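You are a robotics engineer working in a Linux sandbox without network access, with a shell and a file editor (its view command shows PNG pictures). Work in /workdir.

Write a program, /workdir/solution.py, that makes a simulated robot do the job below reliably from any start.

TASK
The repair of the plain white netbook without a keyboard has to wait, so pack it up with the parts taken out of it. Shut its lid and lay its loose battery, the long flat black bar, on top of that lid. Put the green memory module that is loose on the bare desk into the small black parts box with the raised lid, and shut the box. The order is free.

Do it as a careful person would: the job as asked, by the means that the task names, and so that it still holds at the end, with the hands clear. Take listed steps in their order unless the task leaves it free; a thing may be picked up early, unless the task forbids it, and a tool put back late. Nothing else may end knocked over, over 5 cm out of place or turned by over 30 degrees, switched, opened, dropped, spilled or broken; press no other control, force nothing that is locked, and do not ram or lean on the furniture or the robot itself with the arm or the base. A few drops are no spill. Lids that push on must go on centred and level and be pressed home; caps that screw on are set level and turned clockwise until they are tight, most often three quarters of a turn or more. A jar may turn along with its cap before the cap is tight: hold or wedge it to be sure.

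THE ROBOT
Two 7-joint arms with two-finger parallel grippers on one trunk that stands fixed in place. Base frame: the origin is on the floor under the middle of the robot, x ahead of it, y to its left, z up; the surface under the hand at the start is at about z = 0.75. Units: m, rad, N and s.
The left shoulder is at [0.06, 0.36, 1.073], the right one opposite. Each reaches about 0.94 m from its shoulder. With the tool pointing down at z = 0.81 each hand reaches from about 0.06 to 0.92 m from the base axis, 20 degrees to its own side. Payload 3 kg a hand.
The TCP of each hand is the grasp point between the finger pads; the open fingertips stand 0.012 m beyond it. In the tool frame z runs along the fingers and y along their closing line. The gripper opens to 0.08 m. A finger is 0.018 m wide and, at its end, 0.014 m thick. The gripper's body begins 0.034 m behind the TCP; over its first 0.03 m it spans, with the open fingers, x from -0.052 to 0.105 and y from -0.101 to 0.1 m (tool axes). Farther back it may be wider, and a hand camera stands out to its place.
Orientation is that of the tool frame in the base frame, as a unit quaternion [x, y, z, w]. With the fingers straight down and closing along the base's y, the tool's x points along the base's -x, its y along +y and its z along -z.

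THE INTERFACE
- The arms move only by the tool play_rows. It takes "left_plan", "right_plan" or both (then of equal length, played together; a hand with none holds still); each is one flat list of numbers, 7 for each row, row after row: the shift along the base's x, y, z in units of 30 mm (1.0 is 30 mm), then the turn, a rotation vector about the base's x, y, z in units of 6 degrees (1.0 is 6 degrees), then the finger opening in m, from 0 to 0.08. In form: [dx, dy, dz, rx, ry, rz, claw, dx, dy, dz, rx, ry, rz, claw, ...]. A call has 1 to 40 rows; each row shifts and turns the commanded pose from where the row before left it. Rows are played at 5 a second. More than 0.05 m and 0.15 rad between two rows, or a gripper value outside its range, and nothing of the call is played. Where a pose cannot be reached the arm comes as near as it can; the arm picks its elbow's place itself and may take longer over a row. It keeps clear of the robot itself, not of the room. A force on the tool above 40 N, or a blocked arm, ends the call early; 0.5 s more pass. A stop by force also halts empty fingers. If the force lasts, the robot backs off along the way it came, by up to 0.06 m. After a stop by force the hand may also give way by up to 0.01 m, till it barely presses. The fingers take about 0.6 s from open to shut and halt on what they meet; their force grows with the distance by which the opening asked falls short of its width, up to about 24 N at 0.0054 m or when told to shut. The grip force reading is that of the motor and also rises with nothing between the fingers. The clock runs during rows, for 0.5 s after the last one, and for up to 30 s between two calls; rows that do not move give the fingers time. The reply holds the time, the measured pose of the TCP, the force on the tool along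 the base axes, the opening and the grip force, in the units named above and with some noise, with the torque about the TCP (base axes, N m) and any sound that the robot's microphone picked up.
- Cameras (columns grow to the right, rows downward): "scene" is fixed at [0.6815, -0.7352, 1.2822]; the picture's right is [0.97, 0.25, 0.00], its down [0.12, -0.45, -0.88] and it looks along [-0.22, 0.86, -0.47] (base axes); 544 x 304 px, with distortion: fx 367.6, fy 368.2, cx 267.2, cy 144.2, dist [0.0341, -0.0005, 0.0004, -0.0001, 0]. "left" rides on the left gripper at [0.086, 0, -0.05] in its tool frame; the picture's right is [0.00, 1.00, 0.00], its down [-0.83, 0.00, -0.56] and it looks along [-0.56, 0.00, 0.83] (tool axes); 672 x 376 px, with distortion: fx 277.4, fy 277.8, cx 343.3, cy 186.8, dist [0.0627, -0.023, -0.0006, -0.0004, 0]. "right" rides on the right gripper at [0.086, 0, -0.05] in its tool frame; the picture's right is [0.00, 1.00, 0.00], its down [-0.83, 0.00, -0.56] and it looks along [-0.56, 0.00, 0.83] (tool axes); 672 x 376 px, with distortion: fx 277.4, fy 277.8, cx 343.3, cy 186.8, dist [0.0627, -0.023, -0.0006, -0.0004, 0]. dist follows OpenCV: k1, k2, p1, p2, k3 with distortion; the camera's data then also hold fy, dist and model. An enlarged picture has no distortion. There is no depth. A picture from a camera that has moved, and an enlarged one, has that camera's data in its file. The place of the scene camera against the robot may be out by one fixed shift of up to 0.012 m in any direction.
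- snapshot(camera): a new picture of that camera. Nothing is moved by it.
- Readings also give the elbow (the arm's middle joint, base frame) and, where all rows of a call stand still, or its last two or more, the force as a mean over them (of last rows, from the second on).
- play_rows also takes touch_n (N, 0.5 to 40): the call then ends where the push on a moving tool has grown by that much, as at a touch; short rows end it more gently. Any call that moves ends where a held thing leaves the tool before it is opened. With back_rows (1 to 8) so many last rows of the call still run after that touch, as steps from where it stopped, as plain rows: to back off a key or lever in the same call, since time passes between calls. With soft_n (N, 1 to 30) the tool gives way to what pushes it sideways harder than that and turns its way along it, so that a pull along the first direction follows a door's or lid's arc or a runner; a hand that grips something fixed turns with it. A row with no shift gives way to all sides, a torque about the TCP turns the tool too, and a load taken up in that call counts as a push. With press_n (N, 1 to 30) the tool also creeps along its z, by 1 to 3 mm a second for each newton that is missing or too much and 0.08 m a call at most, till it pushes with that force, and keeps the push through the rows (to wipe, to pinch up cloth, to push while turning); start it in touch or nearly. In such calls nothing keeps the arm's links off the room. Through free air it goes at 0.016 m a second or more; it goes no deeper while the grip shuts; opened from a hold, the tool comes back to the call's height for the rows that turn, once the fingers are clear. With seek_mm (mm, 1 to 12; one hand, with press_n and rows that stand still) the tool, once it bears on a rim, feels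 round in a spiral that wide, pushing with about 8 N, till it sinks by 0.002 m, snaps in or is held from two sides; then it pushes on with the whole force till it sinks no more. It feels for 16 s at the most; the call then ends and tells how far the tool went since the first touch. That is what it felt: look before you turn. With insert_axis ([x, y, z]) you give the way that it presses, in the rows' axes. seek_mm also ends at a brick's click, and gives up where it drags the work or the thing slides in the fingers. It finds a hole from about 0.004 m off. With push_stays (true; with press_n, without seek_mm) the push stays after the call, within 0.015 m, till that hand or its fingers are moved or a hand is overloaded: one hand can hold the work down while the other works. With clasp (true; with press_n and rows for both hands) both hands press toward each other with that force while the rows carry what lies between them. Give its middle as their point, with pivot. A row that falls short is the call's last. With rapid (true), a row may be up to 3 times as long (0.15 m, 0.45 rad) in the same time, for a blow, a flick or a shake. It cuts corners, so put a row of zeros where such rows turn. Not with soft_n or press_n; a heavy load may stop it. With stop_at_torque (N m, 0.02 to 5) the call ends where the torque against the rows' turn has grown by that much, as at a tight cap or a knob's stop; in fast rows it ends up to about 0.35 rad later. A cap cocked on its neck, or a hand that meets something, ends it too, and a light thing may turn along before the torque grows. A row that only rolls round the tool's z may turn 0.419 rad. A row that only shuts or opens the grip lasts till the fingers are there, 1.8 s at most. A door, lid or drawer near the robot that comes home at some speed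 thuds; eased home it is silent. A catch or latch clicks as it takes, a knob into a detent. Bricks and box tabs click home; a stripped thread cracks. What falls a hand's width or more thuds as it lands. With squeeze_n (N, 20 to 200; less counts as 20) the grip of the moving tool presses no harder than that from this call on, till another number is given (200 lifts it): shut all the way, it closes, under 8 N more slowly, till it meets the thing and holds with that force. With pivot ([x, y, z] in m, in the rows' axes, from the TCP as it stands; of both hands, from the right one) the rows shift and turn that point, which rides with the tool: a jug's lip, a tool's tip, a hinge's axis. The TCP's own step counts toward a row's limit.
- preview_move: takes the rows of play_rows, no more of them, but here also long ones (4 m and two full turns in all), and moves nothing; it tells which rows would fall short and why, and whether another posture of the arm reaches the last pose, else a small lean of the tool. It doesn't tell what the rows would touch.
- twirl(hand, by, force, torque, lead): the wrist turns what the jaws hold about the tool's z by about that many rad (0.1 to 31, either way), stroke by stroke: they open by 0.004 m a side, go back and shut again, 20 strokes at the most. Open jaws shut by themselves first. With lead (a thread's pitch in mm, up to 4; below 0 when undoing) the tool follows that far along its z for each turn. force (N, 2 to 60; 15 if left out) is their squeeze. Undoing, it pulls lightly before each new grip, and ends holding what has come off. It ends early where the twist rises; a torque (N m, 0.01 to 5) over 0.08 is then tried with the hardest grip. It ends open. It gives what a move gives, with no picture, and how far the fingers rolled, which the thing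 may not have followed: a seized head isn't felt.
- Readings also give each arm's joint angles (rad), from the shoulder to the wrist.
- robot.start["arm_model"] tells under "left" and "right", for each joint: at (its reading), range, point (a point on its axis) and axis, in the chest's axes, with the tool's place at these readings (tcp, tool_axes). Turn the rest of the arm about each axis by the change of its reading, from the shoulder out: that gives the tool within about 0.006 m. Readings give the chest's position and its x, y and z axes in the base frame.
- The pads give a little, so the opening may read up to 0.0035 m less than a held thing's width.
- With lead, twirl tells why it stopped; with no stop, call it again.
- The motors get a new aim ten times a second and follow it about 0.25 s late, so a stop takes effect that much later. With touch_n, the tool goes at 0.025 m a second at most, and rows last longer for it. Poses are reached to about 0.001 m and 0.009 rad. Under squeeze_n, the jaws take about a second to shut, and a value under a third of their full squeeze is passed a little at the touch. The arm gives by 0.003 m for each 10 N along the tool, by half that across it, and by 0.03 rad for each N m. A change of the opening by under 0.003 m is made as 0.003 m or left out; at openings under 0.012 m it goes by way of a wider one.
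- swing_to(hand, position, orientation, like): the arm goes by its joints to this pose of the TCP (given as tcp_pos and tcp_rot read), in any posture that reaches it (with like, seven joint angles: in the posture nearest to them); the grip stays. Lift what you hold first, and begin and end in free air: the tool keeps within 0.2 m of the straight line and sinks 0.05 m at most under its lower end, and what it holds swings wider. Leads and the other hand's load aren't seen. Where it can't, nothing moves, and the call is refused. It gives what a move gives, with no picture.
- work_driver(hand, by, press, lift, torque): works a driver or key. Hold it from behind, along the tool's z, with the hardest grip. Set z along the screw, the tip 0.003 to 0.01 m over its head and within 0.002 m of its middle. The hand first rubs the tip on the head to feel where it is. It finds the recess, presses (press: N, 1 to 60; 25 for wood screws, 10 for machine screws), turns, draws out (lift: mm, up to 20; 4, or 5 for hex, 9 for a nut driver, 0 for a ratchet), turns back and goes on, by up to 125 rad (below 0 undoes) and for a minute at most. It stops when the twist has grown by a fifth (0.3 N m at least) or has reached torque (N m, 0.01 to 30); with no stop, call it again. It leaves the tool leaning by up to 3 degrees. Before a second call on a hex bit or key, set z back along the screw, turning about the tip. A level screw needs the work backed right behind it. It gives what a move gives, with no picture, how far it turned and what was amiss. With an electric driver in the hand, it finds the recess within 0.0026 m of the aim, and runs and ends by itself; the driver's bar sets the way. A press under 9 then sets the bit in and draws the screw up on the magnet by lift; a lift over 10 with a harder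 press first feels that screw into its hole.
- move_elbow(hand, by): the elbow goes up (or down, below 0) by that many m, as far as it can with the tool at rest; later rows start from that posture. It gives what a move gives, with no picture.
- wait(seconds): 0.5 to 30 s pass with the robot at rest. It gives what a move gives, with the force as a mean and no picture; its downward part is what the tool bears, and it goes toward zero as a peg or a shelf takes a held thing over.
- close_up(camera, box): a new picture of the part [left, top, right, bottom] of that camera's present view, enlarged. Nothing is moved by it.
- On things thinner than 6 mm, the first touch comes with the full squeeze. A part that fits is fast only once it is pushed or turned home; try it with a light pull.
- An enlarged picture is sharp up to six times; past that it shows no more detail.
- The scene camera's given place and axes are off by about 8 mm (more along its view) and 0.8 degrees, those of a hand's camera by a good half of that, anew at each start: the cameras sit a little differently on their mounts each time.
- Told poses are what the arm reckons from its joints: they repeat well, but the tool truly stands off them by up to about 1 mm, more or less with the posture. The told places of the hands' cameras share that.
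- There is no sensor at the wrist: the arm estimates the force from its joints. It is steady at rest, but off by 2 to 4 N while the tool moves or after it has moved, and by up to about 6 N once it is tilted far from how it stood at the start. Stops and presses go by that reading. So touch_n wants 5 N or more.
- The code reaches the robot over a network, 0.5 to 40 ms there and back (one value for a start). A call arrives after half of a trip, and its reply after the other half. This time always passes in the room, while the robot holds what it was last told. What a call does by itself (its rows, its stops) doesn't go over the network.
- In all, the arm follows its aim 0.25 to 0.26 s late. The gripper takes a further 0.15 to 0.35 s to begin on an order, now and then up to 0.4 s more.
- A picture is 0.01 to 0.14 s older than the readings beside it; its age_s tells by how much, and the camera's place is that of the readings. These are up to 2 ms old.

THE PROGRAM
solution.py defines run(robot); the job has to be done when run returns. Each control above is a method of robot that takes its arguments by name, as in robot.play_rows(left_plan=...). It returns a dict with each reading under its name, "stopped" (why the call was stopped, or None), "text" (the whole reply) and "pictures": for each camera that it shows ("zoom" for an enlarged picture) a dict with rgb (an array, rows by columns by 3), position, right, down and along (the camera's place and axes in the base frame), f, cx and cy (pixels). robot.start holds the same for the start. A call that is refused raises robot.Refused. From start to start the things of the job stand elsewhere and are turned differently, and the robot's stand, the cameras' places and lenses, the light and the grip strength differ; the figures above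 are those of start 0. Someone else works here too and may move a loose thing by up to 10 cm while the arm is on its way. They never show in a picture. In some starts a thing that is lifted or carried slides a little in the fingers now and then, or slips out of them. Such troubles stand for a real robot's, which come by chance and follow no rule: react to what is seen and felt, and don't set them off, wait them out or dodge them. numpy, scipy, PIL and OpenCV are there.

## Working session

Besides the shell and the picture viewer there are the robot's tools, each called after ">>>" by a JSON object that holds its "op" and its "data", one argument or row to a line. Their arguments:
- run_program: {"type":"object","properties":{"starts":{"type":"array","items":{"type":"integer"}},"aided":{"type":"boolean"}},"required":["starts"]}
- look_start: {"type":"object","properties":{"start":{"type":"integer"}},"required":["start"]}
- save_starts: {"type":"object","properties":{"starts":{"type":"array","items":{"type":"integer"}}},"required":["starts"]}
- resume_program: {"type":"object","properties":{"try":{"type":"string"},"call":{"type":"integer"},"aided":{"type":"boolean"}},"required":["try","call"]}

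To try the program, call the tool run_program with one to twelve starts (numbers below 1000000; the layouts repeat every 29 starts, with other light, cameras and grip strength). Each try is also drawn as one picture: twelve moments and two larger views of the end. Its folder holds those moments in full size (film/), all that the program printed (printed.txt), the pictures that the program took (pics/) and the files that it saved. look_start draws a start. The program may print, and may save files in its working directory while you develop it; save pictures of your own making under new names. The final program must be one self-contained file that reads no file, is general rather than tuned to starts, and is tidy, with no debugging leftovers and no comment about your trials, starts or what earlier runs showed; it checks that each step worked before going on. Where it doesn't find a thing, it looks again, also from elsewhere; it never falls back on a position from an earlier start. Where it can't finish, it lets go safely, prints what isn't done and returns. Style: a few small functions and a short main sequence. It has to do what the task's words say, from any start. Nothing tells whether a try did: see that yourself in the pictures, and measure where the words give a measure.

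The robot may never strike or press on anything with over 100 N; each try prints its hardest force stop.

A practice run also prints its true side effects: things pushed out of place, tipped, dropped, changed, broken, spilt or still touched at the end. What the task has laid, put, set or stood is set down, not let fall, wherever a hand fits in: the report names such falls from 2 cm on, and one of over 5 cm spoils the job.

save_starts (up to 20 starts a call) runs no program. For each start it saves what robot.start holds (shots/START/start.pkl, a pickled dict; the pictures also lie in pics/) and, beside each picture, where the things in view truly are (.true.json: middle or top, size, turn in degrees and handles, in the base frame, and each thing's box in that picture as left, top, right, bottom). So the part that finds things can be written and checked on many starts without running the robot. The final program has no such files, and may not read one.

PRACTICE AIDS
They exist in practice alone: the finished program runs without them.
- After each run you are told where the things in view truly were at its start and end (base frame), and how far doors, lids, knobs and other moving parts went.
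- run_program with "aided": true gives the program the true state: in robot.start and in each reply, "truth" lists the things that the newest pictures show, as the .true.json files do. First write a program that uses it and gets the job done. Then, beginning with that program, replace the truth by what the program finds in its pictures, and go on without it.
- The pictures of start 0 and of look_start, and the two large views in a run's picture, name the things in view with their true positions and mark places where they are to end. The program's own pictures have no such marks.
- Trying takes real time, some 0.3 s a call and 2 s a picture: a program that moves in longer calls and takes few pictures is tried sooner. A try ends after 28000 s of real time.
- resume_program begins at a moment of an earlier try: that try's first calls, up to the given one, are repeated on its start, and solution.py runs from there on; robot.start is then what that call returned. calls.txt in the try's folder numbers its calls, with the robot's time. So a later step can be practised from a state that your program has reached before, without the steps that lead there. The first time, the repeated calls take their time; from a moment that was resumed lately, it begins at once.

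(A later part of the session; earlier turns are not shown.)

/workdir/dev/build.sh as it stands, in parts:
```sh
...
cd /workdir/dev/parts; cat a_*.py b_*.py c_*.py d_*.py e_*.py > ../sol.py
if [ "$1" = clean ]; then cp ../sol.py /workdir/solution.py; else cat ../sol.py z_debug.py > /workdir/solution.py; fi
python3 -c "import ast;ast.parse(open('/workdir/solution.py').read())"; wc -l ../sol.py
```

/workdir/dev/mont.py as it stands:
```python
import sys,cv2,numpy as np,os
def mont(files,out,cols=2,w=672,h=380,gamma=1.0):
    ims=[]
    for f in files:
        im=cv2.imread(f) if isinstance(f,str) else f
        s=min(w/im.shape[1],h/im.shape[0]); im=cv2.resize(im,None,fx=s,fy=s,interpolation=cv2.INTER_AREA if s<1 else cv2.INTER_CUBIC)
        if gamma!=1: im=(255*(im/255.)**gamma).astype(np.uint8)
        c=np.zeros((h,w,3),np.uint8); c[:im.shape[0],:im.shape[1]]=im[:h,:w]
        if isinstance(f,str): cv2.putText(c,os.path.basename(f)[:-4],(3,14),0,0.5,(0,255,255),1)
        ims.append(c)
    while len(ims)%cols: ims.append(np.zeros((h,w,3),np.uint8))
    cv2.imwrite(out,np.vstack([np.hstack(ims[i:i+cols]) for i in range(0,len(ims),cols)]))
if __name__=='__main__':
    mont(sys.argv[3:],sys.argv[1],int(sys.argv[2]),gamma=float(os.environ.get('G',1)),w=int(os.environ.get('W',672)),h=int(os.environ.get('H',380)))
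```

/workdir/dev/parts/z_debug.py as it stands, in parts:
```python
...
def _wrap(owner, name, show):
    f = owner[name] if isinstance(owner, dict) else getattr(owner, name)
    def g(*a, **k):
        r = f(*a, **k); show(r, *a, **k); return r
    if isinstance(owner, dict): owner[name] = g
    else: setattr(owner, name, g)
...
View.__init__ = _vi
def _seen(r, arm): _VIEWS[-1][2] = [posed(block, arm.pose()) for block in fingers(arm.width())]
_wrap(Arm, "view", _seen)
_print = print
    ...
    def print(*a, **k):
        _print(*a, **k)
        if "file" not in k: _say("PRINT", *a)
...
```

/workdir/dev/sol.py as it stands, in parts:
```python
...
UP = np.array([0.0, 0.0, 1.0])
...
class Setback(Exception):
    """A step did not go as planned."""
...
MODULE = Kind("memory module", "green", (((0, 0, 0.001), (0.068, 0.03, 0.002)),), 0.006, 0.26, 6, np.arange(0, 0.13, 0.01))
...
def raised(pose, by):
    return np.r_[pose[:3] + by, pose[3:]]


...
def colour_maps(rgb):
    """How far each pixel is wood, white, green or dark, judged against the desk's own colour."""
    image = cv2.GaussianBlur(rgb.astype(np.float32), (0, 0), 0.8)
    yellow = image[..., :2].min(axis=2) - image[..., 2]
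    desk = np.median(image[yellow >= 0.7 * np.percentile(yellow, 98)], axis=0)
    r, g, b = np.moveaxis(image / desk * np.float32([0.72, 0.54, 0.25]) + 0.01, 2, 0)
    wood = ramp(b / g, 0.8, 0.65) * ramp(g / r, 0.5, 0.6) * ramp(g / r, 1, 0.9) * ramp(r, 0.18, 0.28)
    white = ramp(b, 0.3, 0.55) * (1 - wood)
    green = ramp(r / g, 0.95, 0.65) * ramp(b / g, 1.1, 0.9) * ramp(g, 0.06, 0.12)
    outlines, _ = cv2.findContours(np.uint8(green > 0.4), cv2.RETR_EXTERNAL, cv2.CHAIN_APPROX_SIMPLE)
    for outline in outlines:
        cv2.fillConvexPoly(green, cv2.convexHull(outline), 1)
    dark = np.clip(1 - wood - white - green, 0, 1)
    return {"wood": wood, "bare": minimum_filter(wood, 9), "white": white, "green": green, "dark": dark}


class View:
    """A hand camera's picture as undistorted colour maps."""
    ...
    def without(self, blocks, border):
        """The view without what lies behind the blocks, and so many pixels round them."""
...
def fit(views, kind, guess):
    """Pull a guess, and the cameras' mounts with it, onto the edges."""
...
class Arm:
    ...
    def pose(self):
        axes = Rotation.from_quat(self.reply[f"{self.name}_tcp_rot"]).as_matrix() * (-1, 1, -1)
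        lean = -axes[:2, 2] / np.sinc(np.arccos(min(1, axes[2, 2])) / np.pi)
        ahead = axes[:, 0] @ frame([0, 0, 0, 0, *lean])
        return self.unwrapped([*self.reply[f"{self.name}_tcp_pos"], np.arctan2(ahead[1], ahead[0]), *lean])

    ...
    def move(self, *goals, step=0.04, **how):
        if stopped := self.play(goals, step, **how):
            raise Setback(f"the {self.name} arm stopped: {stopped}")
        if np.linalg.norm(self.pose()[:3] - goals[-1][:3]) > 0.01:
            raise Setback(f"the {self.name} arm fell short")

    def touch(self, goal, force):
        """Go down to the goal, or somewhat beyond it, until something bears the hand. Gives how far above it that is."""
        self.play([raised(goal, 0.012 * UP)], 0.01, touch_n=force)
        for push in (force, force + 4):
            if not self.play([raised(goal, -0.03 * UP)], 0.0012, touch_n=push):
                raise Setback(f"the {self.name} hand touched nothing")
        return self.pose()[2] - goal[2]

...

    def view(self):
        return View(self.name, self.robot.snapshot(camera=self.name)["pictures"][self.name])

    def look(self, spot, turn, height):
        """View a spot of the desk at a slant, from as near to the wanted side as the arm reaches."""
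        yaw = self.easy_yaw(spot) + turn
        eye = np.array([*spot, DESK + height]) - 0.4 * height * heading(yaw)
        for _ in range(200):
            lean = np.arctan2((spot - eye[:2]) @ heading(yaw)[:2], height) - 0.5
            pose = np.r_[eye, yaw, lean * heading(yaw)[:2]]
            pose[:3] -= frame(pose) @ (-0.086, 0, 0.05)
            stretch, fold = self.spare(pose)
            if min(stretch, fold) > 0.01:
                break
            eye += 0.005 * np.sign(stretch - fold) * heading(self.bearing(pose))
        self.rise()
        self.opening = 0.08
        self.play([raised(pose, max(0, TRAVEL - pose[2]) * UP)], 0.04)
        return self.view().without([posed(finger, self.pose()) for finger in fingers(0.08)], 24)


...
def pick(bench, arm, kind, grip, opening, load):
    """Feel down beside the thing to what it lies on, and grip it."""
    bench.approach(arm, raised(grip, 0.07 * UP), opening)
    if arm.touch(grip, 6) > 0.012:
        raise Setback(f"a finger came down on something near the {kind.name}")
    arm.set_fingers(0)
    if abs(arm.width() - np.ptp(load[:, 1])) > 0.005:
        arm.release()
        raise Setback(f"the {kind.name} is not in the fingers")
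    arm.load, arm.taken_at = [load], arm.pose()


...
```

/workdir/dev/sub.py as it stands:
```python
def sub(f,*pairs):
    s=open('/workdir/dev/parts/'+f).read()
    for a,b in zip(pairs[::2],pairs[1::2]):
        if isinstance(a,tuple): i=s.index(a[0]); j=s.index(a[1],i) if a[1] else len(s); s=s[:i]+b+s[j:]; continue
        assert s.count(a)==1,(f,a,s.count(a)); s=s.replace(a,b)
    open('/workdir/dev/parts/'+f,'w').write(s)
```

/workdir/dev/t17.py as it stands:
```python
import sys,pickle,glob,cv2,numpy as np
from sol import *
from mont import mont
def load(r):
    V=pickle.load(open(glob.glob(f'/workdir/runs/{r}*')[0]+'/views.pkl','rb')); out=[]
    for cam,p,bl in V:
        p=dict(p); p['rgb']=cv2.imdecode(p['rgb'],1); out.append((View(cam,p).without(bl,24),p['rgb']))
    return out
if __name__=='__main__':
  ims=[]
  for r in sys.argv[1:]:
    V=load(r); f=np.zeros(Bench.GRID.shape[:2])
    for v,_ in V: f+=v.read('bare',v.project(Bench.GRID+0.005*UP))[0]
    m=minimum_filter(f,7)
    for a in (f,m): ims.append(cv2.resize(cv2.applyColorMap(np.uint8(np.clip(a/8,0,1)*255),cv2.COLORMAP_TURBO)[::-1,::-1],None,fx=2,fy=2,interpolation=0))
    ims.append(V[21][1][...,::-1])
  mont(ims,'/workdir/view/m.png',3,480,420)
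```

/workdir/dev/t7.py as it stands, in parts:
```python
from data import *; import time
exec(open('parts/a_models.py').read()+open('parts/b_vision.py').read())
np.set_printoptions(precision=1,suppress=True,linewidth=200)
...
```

View /workdir/view/m.png

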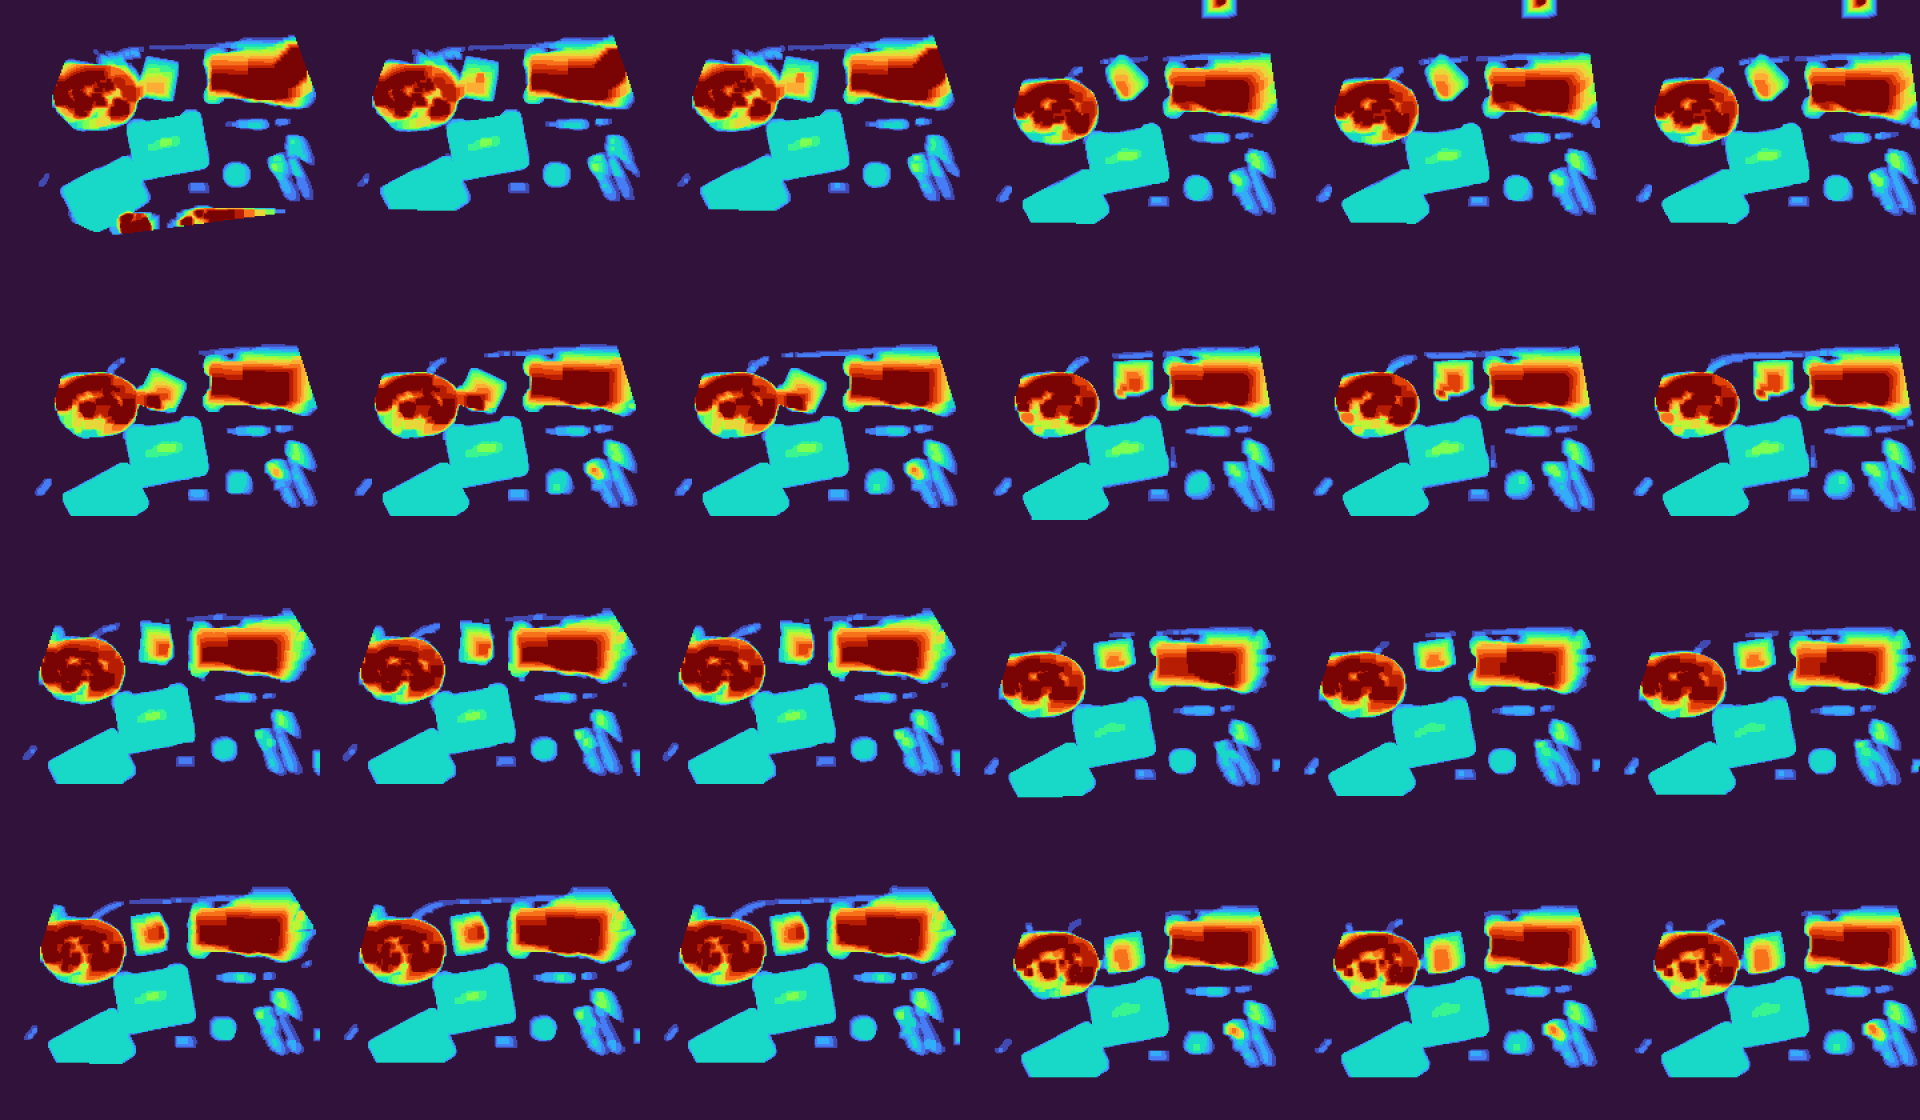

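```bash
cd /workdir/dev; cat > t19.py <<'E'
import sys,re
from t17 import *
for d in sorted(glob.glob('/workdir/runs/023_*')):
    r=d.split('/')[-1]; V=load(r); last=0
    for l in open(d+'/log.txt'):
        m=re.search(r' view (\d+)',l)
        if m: last=int(m[1])
        m=re.search(r'find memory module (\d+) views r 0.13 -> (\d+) \[(.*)\]',l)
        if m:
            n=int(m[1]); pose=np.array(m[3].split(),float); vs=[v for v,_ in V[last-n+1:last+1]]
            out=[]
            for size in ((0.068,0.03),(0.067,0.028),(0.066,0.027),(0.068,0.027)):
                k=MODULE._replace(blocks=(((0,0,0.001),(*size,0.002)),))
                f=fit(vs,k,pose); f=fit(vs,k,f.thing.pose); out.append('%4.0f %.3f %.3f %.3f'%(f.evidence,*f.thing.at))
            print(r[-3:],n,' | '.join(out))
E
python3 t19.py
```

```text
580 3   67 0.342 -0.149 0.744 |   69 0.342 -0.149 0.750 |   68 0.342 -0.149 0.754 |   68 0.342 -0.149 0.750
580 6  125 0.736 -0.010 0.763 |  122 0.736 -0.010 0.769 |  120 0.736 -0.010 0.772 |  122 0.736 -0.010 0.770
586 3   69 0.341 -0.151 0.737 |   70 0.340 -0.151 0.745 |   68 0.340 -0.151 0.750 |   68 0.340 -0.150 0.746
586 6  125 0.781 -0.054 0.761 |  122 0.781 -0.054 0.767 |  120 0.781 -0.054 0.770 |  125 0.780 -0.054 0.769
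587 3   68 0.393 -0.101 0.733 |   67 0.393 -0.100 0.743 |   65 0.392 -0.100 0.748 |   68 0.393 -0.101 0.743
587 6  143 0.606 -0.042 0.775 |  140 0.607 -0.041 0.781 |  140 0.607 -0.041 0.785 |  149 0.607 -0.042 0.785
587 6  148 0.608 -0.041 0.779 |  148 0.607 -0.042 0.781 |  141 0.607 -0.042 0.785 |  142 0.607 -0.041 0.783
587 6   97 0.836 0.013 0.756 |  103 0.836 0.016 0.757 |  101 0.836 0.013 0.758 |  103 0.836 0.014 0.760
588 3   68 0.391 -0.151 0.739 |   68 0.391 -0.151 0.746 |   68 0.391 -0.151 0.752 |   69 0.391 -0.151 0.748
588 6   79 0.853 -0.017 0.756 |   73 0.850 -0.016 0.764 |   60 0.850 -0.015 0.767 |   76 0.850 -0.016 0.764
593 3   63 0.343 -0.150 0.740 |   64 0.343 -0.150 0.746 |   63 0.343 -0.150 0.751 |   63 0.343 -0.150 0.746
593 6   89 0.816 -0.015 0.760 |   88 0.815 -0.015 0.767 |   83 0.815 -0.015 0.768 |   90 0.815 -0.015 0.766
594 3   64 0.341 -0.151 0.733 |   65 0.341 -0.151 0.739 |   66 0.341 -0.151 0.743 |   65 0.341 -0.151 0.739
594 6   94 0.802 -0.019 0.756 |   96 0.801 -0.019 0.761 |   95 0.801 -0.019 0.762 |   97 0.801 -0.019 0.761
595 3   65 0.341 -0.151 0.733 |   65 0.341 -0.152 0.739 |   66 0.341 -0.152 0.744 |   66 0.341 -0.151 0.739
595 3   65 0.347 -0.148 0.734 |   66 0.347 -0.148 0.739 |   66 0.347 -0.148 0.744 |   67 0.347 -0.148 0.739
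595 6  127 0.764 -0.035 0.761 |  128 0.763 -0.036 0.766 |  127 0.763 -0.035 0.770 |  128 0.763 -0.036 0.767
597 3   64 0.342 -0.101 0.734 |   64 0.342 -0.100 0.739 |   65 0.342 -0.100 0.743 |   64 0.342 -0.101 0.739
597 6   88 0.787 0.012 0.756 |   88 0.786 0.012 0.761 |   88 0.786 0.012 0.763 |   87 0.786 0.012 0.761
598 3   64 0.340 -0.151 0.750 |   63 0.341 -0.150 0.754 |   64 0.341 -0.150 0.758 |   65 0.341 -0.150 0.754
598 6  121 0.842 -0.063 0.773 |  121 0.841 -0.064 0.776 |  113 0.841 -0.064 0.777 |  121 0.842 -0.064 0.775
600 3   68 0.392 -0.100 0.745 |   69 0.392 -0.100 0.751 |   68 0.392 -0.100 0.754 |   70 0.392 -0.100 0.750
600 6  103 0.800 0.039 0.763 |  103 0.800 0.039 0.769 |  102 0.800 0.039 0.771 |  104 0.800 0.040 0.769
601 3   67 0.443 -0.150 0.737 |   66 0.443 -0.150 0.742 |   66 0.443 -0.150 0.746 |   66 0.443 -0.150 0.742
601 3   65 0.449 -0.151 0.736 |   66 0.449 -0.151 0.742 |   66 0.449 -0.151 0.746 |   67 0.449 -0.151 0.742
601 6  119 0.855 -0.006 0.749 |  126 0.854 -0.006 0.755 |  125 0.853 -0.006 0.758 |  126 0.853 -0.006 0.758
603 3   66 0.341 -0.149 0.740 |   66 0.341 -0.149 0.746 |   66 0.341 -0.149 0.750 |   68 0.341 -0.149 0.746
603 6  126 0.731 -0.026 0.758 |  123 0.730 -0.025 0.764 |  122 0.730 -0.025 0.766 |  123 0.730 -0.025 0.765
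```

```bash
cd /workdir/dev; cat > e.py <<'E'
from sub import sub
sub('b_vision.py','"bare": minimum_filter(wood, 9),','"bare": minimum_filter(wood, 9) ** 2,')
sub('e_steps.py','''    if arm.touch(grip, 6) > 0.012:
        raise Setback(f"a finger came down on something near the {kind.name}")
''','''    if arm.touch(grip, 6) > 0.016:
        raise Setback(f"a finger came down on something near the {kind.name}")
    arm.move(raised(arm.pose(), kind.blocks[0][1][2] / 5 * UP))
''')
sub('c_arm.py','''    def view(self):
        return View(self.name, self.robot.snapshot(camera=self.name)["pictures"][self.name])

''','','''        return self.view().without(''','''        view = View(self.name, self.robot.snapshot(camera=self.name)["pictures"][self.name])
        return view.without(''')
sub('z_debug.py','''def _seen(r, arm): ''','''def _seen(r, arm, *a): ''','_wrap(Arm, "view", _seen)','_wrap(Arm, "look", _seen)')
E
python3 e.py; ./build.sh; python3 -m pyflakes sol.py 2>&1 | head; awk 'length>120' sol.py | wc -l; awk 'length>130' sol.py | wc -l
```

```text
682 ../sol.py
python3.13: No module named pyflakes
12
1
```

>>> {"op": "run_program", "data": {
  "starts": [581,582,583,584,585,589,590,591,592,596,599,602]
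}}

```text
start 581: the program ran to its end; ended at 512 s after 163 calls; force stops 0; side effects: none; picture: runs/024_start581/film.png
truly, at the start (base frame, m): plain netbook lid middle [0.448, 0.322, 0.843], turned to 134.3 degrees (shut 0.0, open 115.0); netbook battery middle [0.55, -0.175, 0.759], turned 0.0 degrees; plain netbook middle [0.32, 0.252, 0.761], turned -61.0 degrees; memory module middle [0.34, -0.1, 0.752], turned -90.0 degrees; parts box middle [0.811, 0.061, 0.768], turned 3.0 degrees; parts box lid middle [0.804, 0.127, 0.838], turned to 100.0 degrees (shut 0.0, open 105.0); volume dial middle [0.678, 0.372, 0.869], turned to 60.0 degrees (shut 0.0, open 240.0); mode switch middle [0.705, 0.379, 0.866], slid to 0.0 (shut 0.0, open 0.018); disc lid middle [0.689, 0.282, 0.865], turned to -0.0 degrees (shut 0.0, open 80.0); stickered netbook lid middle [0.498, 0.018, 0.782], turned to -0.0 degrees (shut 0.0, open 115.0); stickered netbook top cover middle [0.493, 0.017, 0.765], turned -80.0 degrees; tuning dial middle [0.678, 0.192, 0.869], turned to 60.0 degrees (shut 0.0, open 240.0); stickered netbook middle [0.505, 0.019, 0.762], turned -80.0 degrees; play button middle [0.706, 0.194, 0.863], slid to -0.0 (shut 0.0, open 0.002); cross bit middle [0.58, -0.215, 0.758], turned -90.0 degrees; carrying handle middle [0.754, 0.282, 0.85], turned to -0.0 degrees (shut 0.0, open 90.0)
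truly, at the end (base frame, m): memory module middle [0.819, 0.062, 0.762], turned 79.0 degrees; parts box middle [0.809, 0.059, 0.768], turned 3.0 degrees; parts box lid middle [0.808, 0.059, 0.786], turned to -0.0 degrees (shut 0.0, open 105.0); toothbrush middle [0.392, -0.483, 0.756], turned 21.0 degrees; long flat screwdriver middle [0.434, -0.516, 0.763], turned 30.0 degrees; dusting brush middle [0.368, -0.431, 0.756], turned 23.0 degrees; volume dial middle [0.678, 0.372, 0.869], turned to 60.0 degrees (shut 0.0, open 240.0); spare netbook keyboard middle [0.335, -0.73, 0.752], turned -86.0 degrees; charging plug middle [0.586, -0.41, 0.756], turned 8.0 degrees; carton flap middle [0.581, -0.792, 0.848], turned to -0.0 degrees (shut 0.0, open 120.0); mode switch middle [0.705, 0.379, 0.866], slid to 0.0 (shut 0.0, open 0.018); voltage dial middle [0.723, -0.421, 0.842], turned to 0.0 degrees (shut 0.0, open 240.0); screw tin middle [0.393, -0.235, 0.764], turned -90.0 degrees; charging lead middle [0.665, -0.531, 0.753]
truly, parts that move: plain netbook lid turns from 0 (shut) to 115 (open) degrees: 134.3 at the start, -0 to 134.3 on the way, -0 at the end; parts box lid turns from 0 (shut) to 105 (open) degrees: 100 at the start, -0 to 101.3 on the way, -0 at the end; volume dial turns from 0 (shut) to 240 (open) degrees: 60 at the start, 60 to 60 on the way, 60 at the end; mode switch slides from 0 (shut) to 18 (open) mm: 0 at the start, 0 to 0 on the way, 0 at the end; disc lid turns from 0 (shut) to 80 (open) degrees: -0 at the start, -0 to -0 on the way, -0 at the end; stickered netbook lid turns from 0 (shut) to 115 (open) degrees: -0 at the start, -0 to -0 on the way, -0 at the end; tuning dial turns from 0 (shut) to 240 (open) degrees: 60 at the start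, 60 to 60 on the way, 60 at the end; play button slides from 0 (shut) to 2 (open) mm: -0 at the start, -0 to -0 on the way, -0 at the end
Setback: a finger came down on something near the battery

start 582: the program ran to its end; ended at 437 s after 139 calls; force stops 1, the hardest at 44 N; side effects: none; picture: runs/024_start582/film.png
truly, at the start (base frame, m): plain netbook lid middle [0.448, 0.272, 0.843], turned to 134.3 degrees (shut 0.0, open 115.0); netbook battery middle [0.55, -0.225, 0.759], turned 0.0 degrees; plain netbook middle [0.32, 0.202, 0.761], turned -61.0 degrees; memory module middle [0.34, -0.15, 0.752], turned -90.0 degrees; parts box middle [0.803, -0.074, 0.768], turned 138.0 degrees; parts box lid middle [0.752, -0.129, 0.832], turned to 104.5 degrees (shut 0.0, open 105.0); tuning dial middle [0.678, 0.142, 0.869], turned to 60.0 degrees (shut 0.0, open 240.0); disc lid middle [0.689, 0.232, 0.865], turned to -0.0 degrees (shut 0.0, open 80.0); play button middle [0.706, 0.144, 0.863], slid to -0.0 (shut 0.0, open 0.002); volume dial middle [0.678, 0.322, 0.869], turned to 60.0 degrees (shut 0.0, open 240.0); mode switch middle [0.705, 0.329, 0.866], slid to 0.0 (shut 0.0, open 0.018); plain netbook power button middle [0.428, 0.139, 0.776], slid to -0.0 (shut 0.0, open 0.001); cd radio middle [0.682, 0.232, 0.806], turned -90.0 degrees; carrying handle middle [0.754, 0.232, 0.85], turned to -0.0 degrees (shut 0.0, open 90.0); power supply switch middle [0.721, -0.397, 0.837], turned to -12.0 degrees (shut -12.0, open 12.0); plain netbook top cover middle [0.315, 0.199, 0.765], turned -61.0 degrees
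truly, at the end (base frame, m): plain netbook lid middle [0.319, 0.2, 0.783], turned to -0.0 degrees (shut 0.0, open 115.0); netbook battery middle [0.314, 0.201, 0.797], turned -41.0 degrees; plain netbook middle [0.319, 0.2, 0.761], turned -62.0 degrees; memory module middle [0.803, -0.074, 0.762], turned 30.0 degrees; parts box middle [0.802, -0.072, 0.768], turned 137.0 degrees; parts box lid middle [0.801, -0.072, 0.786], turned to -0.0 degrees (shut 0.0, open 105.0); toothbrush middle [0.392, -0.533, 0.756], turned 21.0 degrees; dusting brush middle [0.368, -0.481, 0.756], turned 23.0 degrees; long flat screwdriver middle [0.434, -0.566, 0.763], turned 30.0 degrees; charging plug middle [0.586, -0.46, 0.756], turned 8.0 degrees; screw tin middle [0.393, -0.286, 0.764], turned -90.0 degrees; volume dial middle [0.678, 0.322, 0.869], turned to 60.0 degrees (shut 0.0, open 240.0); precision screwdriver middle [0.58, -0.337, 0.761], turned -90.0 degrees; spare netbook keyboard middle [0.335, -0.78, 0.752], turned -86.0 degrees; power supply switch middle [0.721, -0.397, 0.837], turned to -12.0 degrees (shut -12.0, open 12.0)
truly, parts that move: plain netbook lid turns from 0 (shut) to 115 (open) degrees: 134.3 at the start, -0 to 134.3 on the way, -0 at the end; parts box lid turns from 0 (shut) to 105 (open) degrees: 104.5 at the start, -0 to 105 on the way, -0 at the end; tuning dial turns from 0 (shut) to 240 (open) degrees: 60 at the start, 60 to 60 on the way, 60 at the end; disc lid turns from 0 (shut) to 80 (open) degrees: -0 at the start, -0 to -0 on the way, -0 at the end; play button slides from 0 (shut) to 2 (open) mm: -0 at the start, -0 to -0 on the way, -0 at the end; volume dial turns from 0 (shut) to 240 (open) degrees: 60 at the start, 60 to 60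 on the way, 60 at the end; mode switch slides from 0 (shut) to 18 (open) mm: 0 at the start, 0 to 0 on the way, 0 at the end; plain netbook power button slides from 0 (shut) to 1 (open) mm: -0 at the start, -0 to -0 on the way, -0 at the end

start 583: the program ran to its end; ended at 430 s after 139 calls; force stops 0; side effects: none; picture: runs/024_start583/film.png
truly, at the start (base frame, m): plain netbook lid middle [0.448, 0.272, 0.843], turned to 134.3 degrees (shut 0.0, open 115.0); netbook battery middle [0.55, -0.225, 0.759], turned 0.0 degrees; plain netbook middle [0.32, 0.202, 0.761], turned -61.0 degrees; memory module middle [0.34, -0.15, 0.752], turned -90.0 degrees; parts box middle [0.749, -0.025, 0.765], turned 51.0 degrees; parts box lid middle [0.697, 0.016, 0.835], turned to 100.0 degrees (shut 0.0, open 105.0); disc lid middle [0.689, 0.232, 0.865], turned to -0.0 degrees (shut 0.0, open 80.0); volume dial middle [0.678, 0.322, 0.869], turned to 60.0 degrees (shut 0.0, open 240.0); tuning dial middle [0.678, 0.142, 0.869], turned to 60.0 degrees (shut 0.0, open 240.0); mode switch middle [0.705, 0.329, 0.866], slid to 0.0 (shut 0.0, open 0.018); play button middle [0.706, 0.144, 0.863], slid to -0.0 (shut 0.0, open 0.002); stickered netbook lid middle [0.498, -0.032, 0.782], turned to -0.0 degrees (shut 0.0, open 115.0); cross bit middle [0.58, -0.265, 0.758], turned -90.0 degrees; carrying handle middle [0.754, 0.232, 0.85], turned to -0.0 degrees (shut 0.0, open 90.0); wire loop middle [0.688, -0.158, 0.752], turned -90.0 degrees; stickered netbook top cover middle [0.493, -0.033, 0.765], turned -80.0 degrees
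truly, at the end (base frame, m): plain netbook lid middle [0.318, 0.2, 0.783], turned to -0.0 degrees (shut 0.0, open 115.0); netbook battery middle [0.317, 0.199, 0.797], turned -41.0 degrees; plain netbook middle [0.319, 0.2, 0.761], turned -61.0 degrees; memory module middle [0.752, -0.024, 0.759], turned -38.0 degrees; parts box middle [0.75, -0.025, 0.765], turned 51.0 degrees; parts box lid middle [0.751, -0.025, 0.783], turned to -0.0 degrees (shut 0.0, open 105.0); toothbrush middle [0.392, -0.533, 0.756], turned 21.0 degrees; dusting brush middle [0.368, -0.481, 0.756], turned 23.0 degrees; long flat screwdriver middle [0.434, -0.566, 0.763], turned 30.0 degrees; charging plug middle [0.586, -0.46, 0.756], turned 8.0 degrees; screw tin middle [0.393, -0.286, 0.764], turned -90.0 degrees; volume dial middle [0.678, 0.322, 0.869], turned to 60.0 degrees (shut 0.0, open 240.0); precision screwdriver middle [0.58, -0.334, 0.761], turned -90.0 degrees; spare netbook keyboard middle [0.335, -0.78, 0.752], turned -86.0 degrees; power supply switch middle [0.721, -0.397, 0.837], turned to -12.0 degrees (shut -12.0, open 12.0)
truly, parts that move: plain netbook lid turns from 0 (shut) to 115 (open) degrees: 134.3 at the start, -0 to 134.3 on the way, -0 at the end; parts box lid turns from 0 (shut) to 105 (open) degrees: 100 at the start, -0 to 100.1 on the way, -0 at the end; disc lid turns from 0 (shut) to 80 (open) degrees: -0 at the start, -0 to -0 on the way, -0 at the end; volume dial turns from 0 (shut) to 240 (open) degrees: 60 at the start, 60 to 60 on the way, 60 at the end; tuning dial turns from 0 (shut) to 240 (open) degrees: 60 at the start, 60 to 60 on the way, 60 at the end; mode switch slides from 0 (shut) to 18 (open) mm: 0 at the start, 0 to 0 on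 the way, 0 at the end; play button slides from 0 (shut) to 2 (open) mm: -0 at the start, -0 to -0 on the way, -0 at the end; stickered netbook lid turns from 0 (shut) to 115 (open) degrees: -0 at the start, -0 to -0 on the way, -0 at the end

start 584: the program ran to its end; ended at 438 s after 139 calls; force stops 0; side effects: none; picture: runs/024_start584/film.png
truly, at the start (base frame, m): plain netbook lid middle [0.448, 0.322, 0.843], turned to 134.3 degrees (shut 0.0, open 115.0); netbook battery middle [0.55, -0.175, 0.759], turned 0.0 degrees; plain netbook middle [0.32, 0.252, 0.761], turned -61.0 degrees; memory module middle [0.34, -0.1, 0.752], turned -90.0 degrees; parts box middle [0.784, 0.034, 0.766], turned 39.0 degrees; parts box lid middle [0.739, 0.091, 0.833], turned to 104.8 degrees (shut 0.0, open 105.0); volume dial middle [0.678, 0.372, 0.869], turned to 60.0 degrees (shut 0.0, open 240.0); mode switch middle [0.705, 0.379, 0.866], slid to 0.0 (shut 0.0, open 0.018); disc lid middle [0.689, 0.282, 0.865], turned to -0.0 degrees (shut 0.0, open 80.0); tuning dial middle [0.678, 0.192, 0.869], turned to 60.0 degrees (shut 0.0, open 240.0); cd radio middle [0.682, 0.282, 0.806], turned -90.0 degrees; carrying handle middle [0.754, 0.282, 0.85], turned to -0.0 degrees (shut 0.0, open 90.0); play button middle [0.706, 0.194, 0.863], slid to -0.0 (shut 0.0, open 0.002); plain netbook top cover middle [0.315, 0.249, 0.765], turned -61.0 degrees; stickered netbook lid middle [0.498, 0.018, 0.782], turned to -0.0 degrees (shut 0.0, open 115.0); stickered netbook top cover middle [0.493, 0.017, 0.765], turned -80.0 degrees
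truly, at the end (base frame, m): plain netbook lid middle [0.318, 0.251, 0.783], turned to -0.0 degrees (shut 0.0, open 115.0); netbook battery middle [0.316, 0.25, 0.797], turned 98.0 degrees; plain netbook middle [0.318, 0.251, 0.761], turned -61.0 degrees; memory module middle [0.783, 0.036, 0.762], turned -36.0 degrees; parts box middle [0.781, 0.032, 0.765], turned 40.0 degrees; parts box lid middle [0.781, 0.031, 0.783], turned to -0.0 degrees (shut 0.0, open 105.0); toothbrush middle [0.392, -0.483, 0.756], turned 21.0 degrees; long flat screwdriver middle [0.434, -0.516, 0.763], turned 30.0 degrees; dusting brush middle [0.368, -0.431, 0.756], turned 23.0 degrees; volume dial middle [0.678, 0.372, 0.869], turned to 60.0 degrees (shut 0.0, open 240.0); spare netbook keyboard middle [0.335, -0.73, 0.752], turned -86.0 degrees; charging plug middle [0.586, -0.41, 0.756], turned 8.0 degrees; carton flap middle [0.581, -0.792, 0.848], turned to -0.0 degrees (shut 0.0, open 120.0); plain netbook top cover middle [0.313, 0.248, 0.765], turned -61.0 degrees; voltage dial middle [0.723, -0.421, 0.842], turned to 0.0 degrees (shut 0.0, open 240.0); screw tin middle [0.393, -0.235, 0.764], turned -90.0 degrees
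truly, parts that move: plain netbook lid turns from 0 (shut) to 115 (open) degrees: 134.3 at the start, -0 to 134.3 on the way, -0 at the end; parts box lid turns from 0 (shut) to 105 (open) degrees: 104.8 at the start, -0 to 105 on the way, -0 at the end; volume dial turns from 0 (shut) to 240 (open) degrees: 60 at the start, 60 to 60 on the way, 60 at the end; mode switch slides from 0 (shut) to 18 (open) mm: 0 at the start, 0 to 0 on the way, 0 at the end; disc lid turns from 0 (shut) to 80 (open) degrees: -0 at the start, -0 to -0 on the way, -0 at the end; tuning dial turns from 0 (shut) to 240 (open) degrees: 60 at the start, 60 to 60 on the way, 60 at the end; carrying handle turns from 0 (shut) to 90 (open) degrees: -0 at the start, -0 to -0 on the way, -0 at the end; play button slides from 0 (shut) to 2 (open) mm: -0 at the start, -0 to -0 on the way, -0 at the end

start 585: the program ran to its end; ended at 515 s after 163 calls; force stops 0; side effects: none; picture: runs/024_start585/film.png
truly, at the start (base frame, m): plain netbook lid middle [0.448, 0.272, 0.843], turned to 134.3 degrees (shut 0.0, open 115.0); netbook battery middle [0.55, -0.225, 0.759], turned 0.0 degrees; plain netbook middle [0.32, 0.202, 0.761], turned -61.0 degrees; memory module middle [0.34, -0.15, 0.752], turned -90.0 degrees; parts box middle [0.738, -0.014, 0.765], turned -67.0 degrees; parts box lid middle [0.799, 0.012, 0.835], turned to 100.0 degrees (shut 0.0, open 105.0); volume dial middle [0.678, 0.322, 0.869], turned to 60.0 degrees (shut 0.0, open 240.0); mode switch middle [0.705, 0.329, 0.866], slid to 0.0 (shut 0.0, open 0.018); disc lid middle [0.689, 0.232, 0.865], turned to -0.0 degrees (shut 0.0, open 80.0); carrying handle middle [0.754, 0.232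, 0.85], turned to -0.0 degrees (shut 0.0, open 90.0); tuning dial middle [0.678, 0.142, 0.869], turned to 60.0 degrees (shut 0.0, open 240.0); cd radio middle [0.682, 0.232, 0.806], turned -90.0 degrees; play button middle [0.706, 0.144, 0.863], slid to -0.0 (shut 0.0, open 0.002); power supply switch middle [0.721, -0.397, 0.837], turned to -12.0 degrees (shut -12.0, open 12.0); cross bit middle [0.58, -0.265, 0.758], turned -90.0 degrees; wire loop middle [0.688, -0.158, 0.752], turned -90.0 degrees
truly, at the end (base frame, m): plain netbook lid middle [0.318, 0.201, 0.783], turned to -0.0 degrees (shut 0.0, open 115.0); netbook battery middle [0.318, 0.201, 0.797], turned -61.0 degrees; plain netbook middle [0.318, 0.2, 0.761], turned -61.0 degrees; memory module middle [0.738, -0.012, 0.759], turned -159.0 degrees; parts box middle [0.739, -0.02, 0.765], turned -67.0 degrees; parts box lid middle [0.739, -0.02, 0.783], turned to -0.0 degrees (shut 0.0, open 105.0); toothbrush middle [0.392, -0.533, 0.756], turned 21.0 degrees; dusting brush middle [0.368, -0.481, 0.756], turned 23.0 degrees; long flat screwdriver middle [0.434, -0.566, 0.763], turned 30.0 degrees; charging plug middle [0.586, -0.46, 0.756], turned 8.0 degrees; screw tin middle [0.393, -0.286, 0.764], turned -90.0 degrees; volume dial middle [0.678, 0.322, 0.869], turned to 60.0 degrees (shut 0.0, open 240.0); precision screwdriver middle [0.58, -0.334, 0.761], turned -90.0 degrees; voltage dial middle [0.723, -0.472, 0.842], turned to 0.0 degrees (shut 0.0, open 240.0); spare netbook keyboard middle [0.335, -0.78, 0.752], turned -86.0 degrees; mode switch middle [0.705, 0.329, 0.866], slid to 0.0 (shut 0.0, open 0.018)
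truly, parts that move: plain netbook lid turns from 0 (shut) to 115 (open) degrees: 134.3 at the start, -0 to 134.3 on the way, -0 at the end; parts box lid turns from 0 (shut) to 105 (open) degrees: 100 at the start, -0 to 100.1 on the way, -0 at the end; volume dial turns from 0 (shut) to 240 (open) degrees: 60 at the start, 60 to 60 on the way, 60 at the end; mode switch slides from 0 (shut) to 18 (open) mm: 0 at the start, 0 to 0 on the way, 0 at the end; disc lid turns from 0 (shut) to 80 (open) degrees: -0 at the start, -0 to -0 on the way, -0 at the end; carrying handle turns from 0 (shut) to 90 (open) degrees: -0 at the start, -0 to -0 on the way, -0 at the end; tuning dial turns from 0 (shut) to 240 (open) degrees: 60 at the start, 60 to 60 on the way, 60 at the end; play button slides from 0 (shut) to 2 (open) mm: -0 at the start, -0 to -0 on the way, -0 at the end
Setback: a finger came down on something near the battery

start 589: the program ran to its end; ended at 602 s after 195 calls; force stops 0; side effects: none; picture: runs/024_start589/film.png
truly, at the start (base frame, m): plain netbook lid middle [0.548, 0.272, 0.843], turned to 134.3 degrees (shut 0.0, open 115.0); netbook battery middle [0.65, -0.225, 0.759], turned 0.0 degrees; plain netbook middle [0.42, 0.202, 0.761], turned -61.0 degrees; memory module middle [0.44, -0.15, 0.752], turned -90.0 degrees; parts box middle [0.828, -0.008, 0.765], turned -9.0 degrees; parts box lid middle [0.838, 0.057, 0.835], turned to 100.0 degrees (shut 0.0, open 105.0); plain netbook power button middle [0.528, 0.139, 0.776], slid to -0.0 (shut 0.0, open 0.001); plain netbook top cover middle [0.415, 0.199, 0.765], turned -61.0 degrees; volume dial middle [0.778, 0.322, 0.869], turned to 60.0 degrees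 (shut 0.0, open 240.0); screw tin middle [0.493, -0.286, 0.764], turned -90.0 degrees; disc lid middle [0.789, 0.232, 0.865], turned to -0.0 degrees (shut 0.0, open 80.0); tuning dial middle [0.778, 0.142, 0.869], turned to 60.0 degrees (shut 0.0, open 240.0); rubber pad middle [0.505, -0.314, 0.753], turned -5.0 degrees; plain netbook right touchpad button middle [0.354, 0.143, 0.775], slid to -0.0 (shut 0.0, open 0.001); plain netbook left touchpad button middle [0.335, 0.178, 0.775], slid to -0.0 (shut 0.0, open 0.001); stickered netbook right touchpad button middle [0.509, -0.069, 0.775], slid to -0.0 (shut 0.0, open 0.001)
truly, at the end (base frame, m): plain netbook lid middle [0.418, 0.2, 0.783], turned to -0.0 degrees (shut 0.0, open 115.0); netbook battery middle [0.42, 0.2, 0.797], turned 119.0 degrees; plain netbook middle [0.418, 0.2, 0.761], turned -62.0 degrees; memory module middle [0.833, -0.009, 0.759], turned -99.0 degrees; parts box middle [0.822, -0.008, 0.765], turned -9.0 degrees; parts box lid middle [0.821, -0.008, 0.783], turned to -0.0 degrees (shut 0.0, open 105.0); toothbrush middle [0.492, -0.533, 0.756], turned 21.0 degrees; dusting brush middle [0.468, -0.481, 0.756], turned 23.0 degrees; long flat screwdriver middle [0.534, -0.566, 0.763], turned 30.0 degrees; screw tin middle [0.493, -0.286, 0.764], turned -90.0 degrees; spare netbook keyboard middle [0.435, -0.78, 0.752], turned -86.0 degrees
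truly, parts that move: plain netbook lid turns from 0 (shut) to 115 (open) degrees: 134.3 at the start, -0 to 134.3 on the way, -0 at the end; parts box lid turns from 0 (shut) to 105 (open) degrees: 100 at the start, -0 to 100.1 on the way, -0 at the end; plain netbook power button slides from 0 (shut) to 1 (open) mm: -0 at the start, -0 to -0 on the way, -0 at the end; volume dial turns from 0 (shut) to 240 (open) degrees: 60 at the start, 60 to 60 on the way, 60 at the end; disc lid turns from 0 (shut) to 80 (open) degrees: -0 at the start, -0 to -0 on the way, -0 at the end; tuning dial turns from 0 (shut) to 240 (open) degrees: 60 at the start, 60 to 60 on the way, 60 at the end; plain netbook right touchpad button slides from 0 (shut) to 1 (open) mm: -0 at the start, -0 to -0 on the way, -0 at the end; plain netbook left touchpad button slides from 0 (shut) to 1 (open) mm: -0 at the start, -0 to -0 on the way, -0 at the end
Setback: a finger came down on something near the battery
Setback: the right hand lost what it held

start 590: the program ran to its end; ended at 516 s after 166 calls; force stops 0; side effects: none; picture: runs/024_start590/film.png
truly, at the start (base frame, m): plain netbook lid middle [0.448, 0.272, 0.843], turned to 134.3 degrees (shut 0.0, open 115.0); netbook battery middle [0.55, -0.225, 0.759], turned 0.0 degrees; plain netbook middle [0.32, 0.202, 0.761], turned -61.0 degrees; memory module middle [0.34, -0.15, 0.752], turned -90.0 degrees; parts box middle [0.817, -0.021, 0.767], turned -127.0 degrees; parts box lid middle [0.868, -0.061, 0.838], turned to 100.0 degrees (shut 0.0, open 105.0); volume dial middle [0.678, 0.322, 0.869], turned to 60.0 degrees (shut 0.0, open 240.0); mode switch middle [0.705, 0.329, 0.866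], slid to 0.0 (shut 0.0, open 0.018); disc lid middle [0.689, 0.232, 0.865], turned to -0.0 degrees (shut 0.0, open 80.0); tuning dial middle [0.678, 0.142, 0.869], turned to 60.0 degrees (shut 0.0, open 240.0); play button middle [0.706, 0.144, 0.863], slid to -0.0 (shut 0.0, open 0.002); carrying handle middle [0.754, 0.232, 0.85], turned to -0.0 degrees (shut 0.0, open 90.0); cd radio middle [0.682, 0.232, 0.806], turned -90.0 degrees; stickered netbook lid middle [0.498, -0.032, 0.782], turned to -0.0 degrees (shut 0.0, open 115.0); stickered netbook top cover middle [0.493, -0.033, 0.765], turned -80.0 degrees; screw tin middle [0.393, -0.286, 0.764], turned -90.0 degrees
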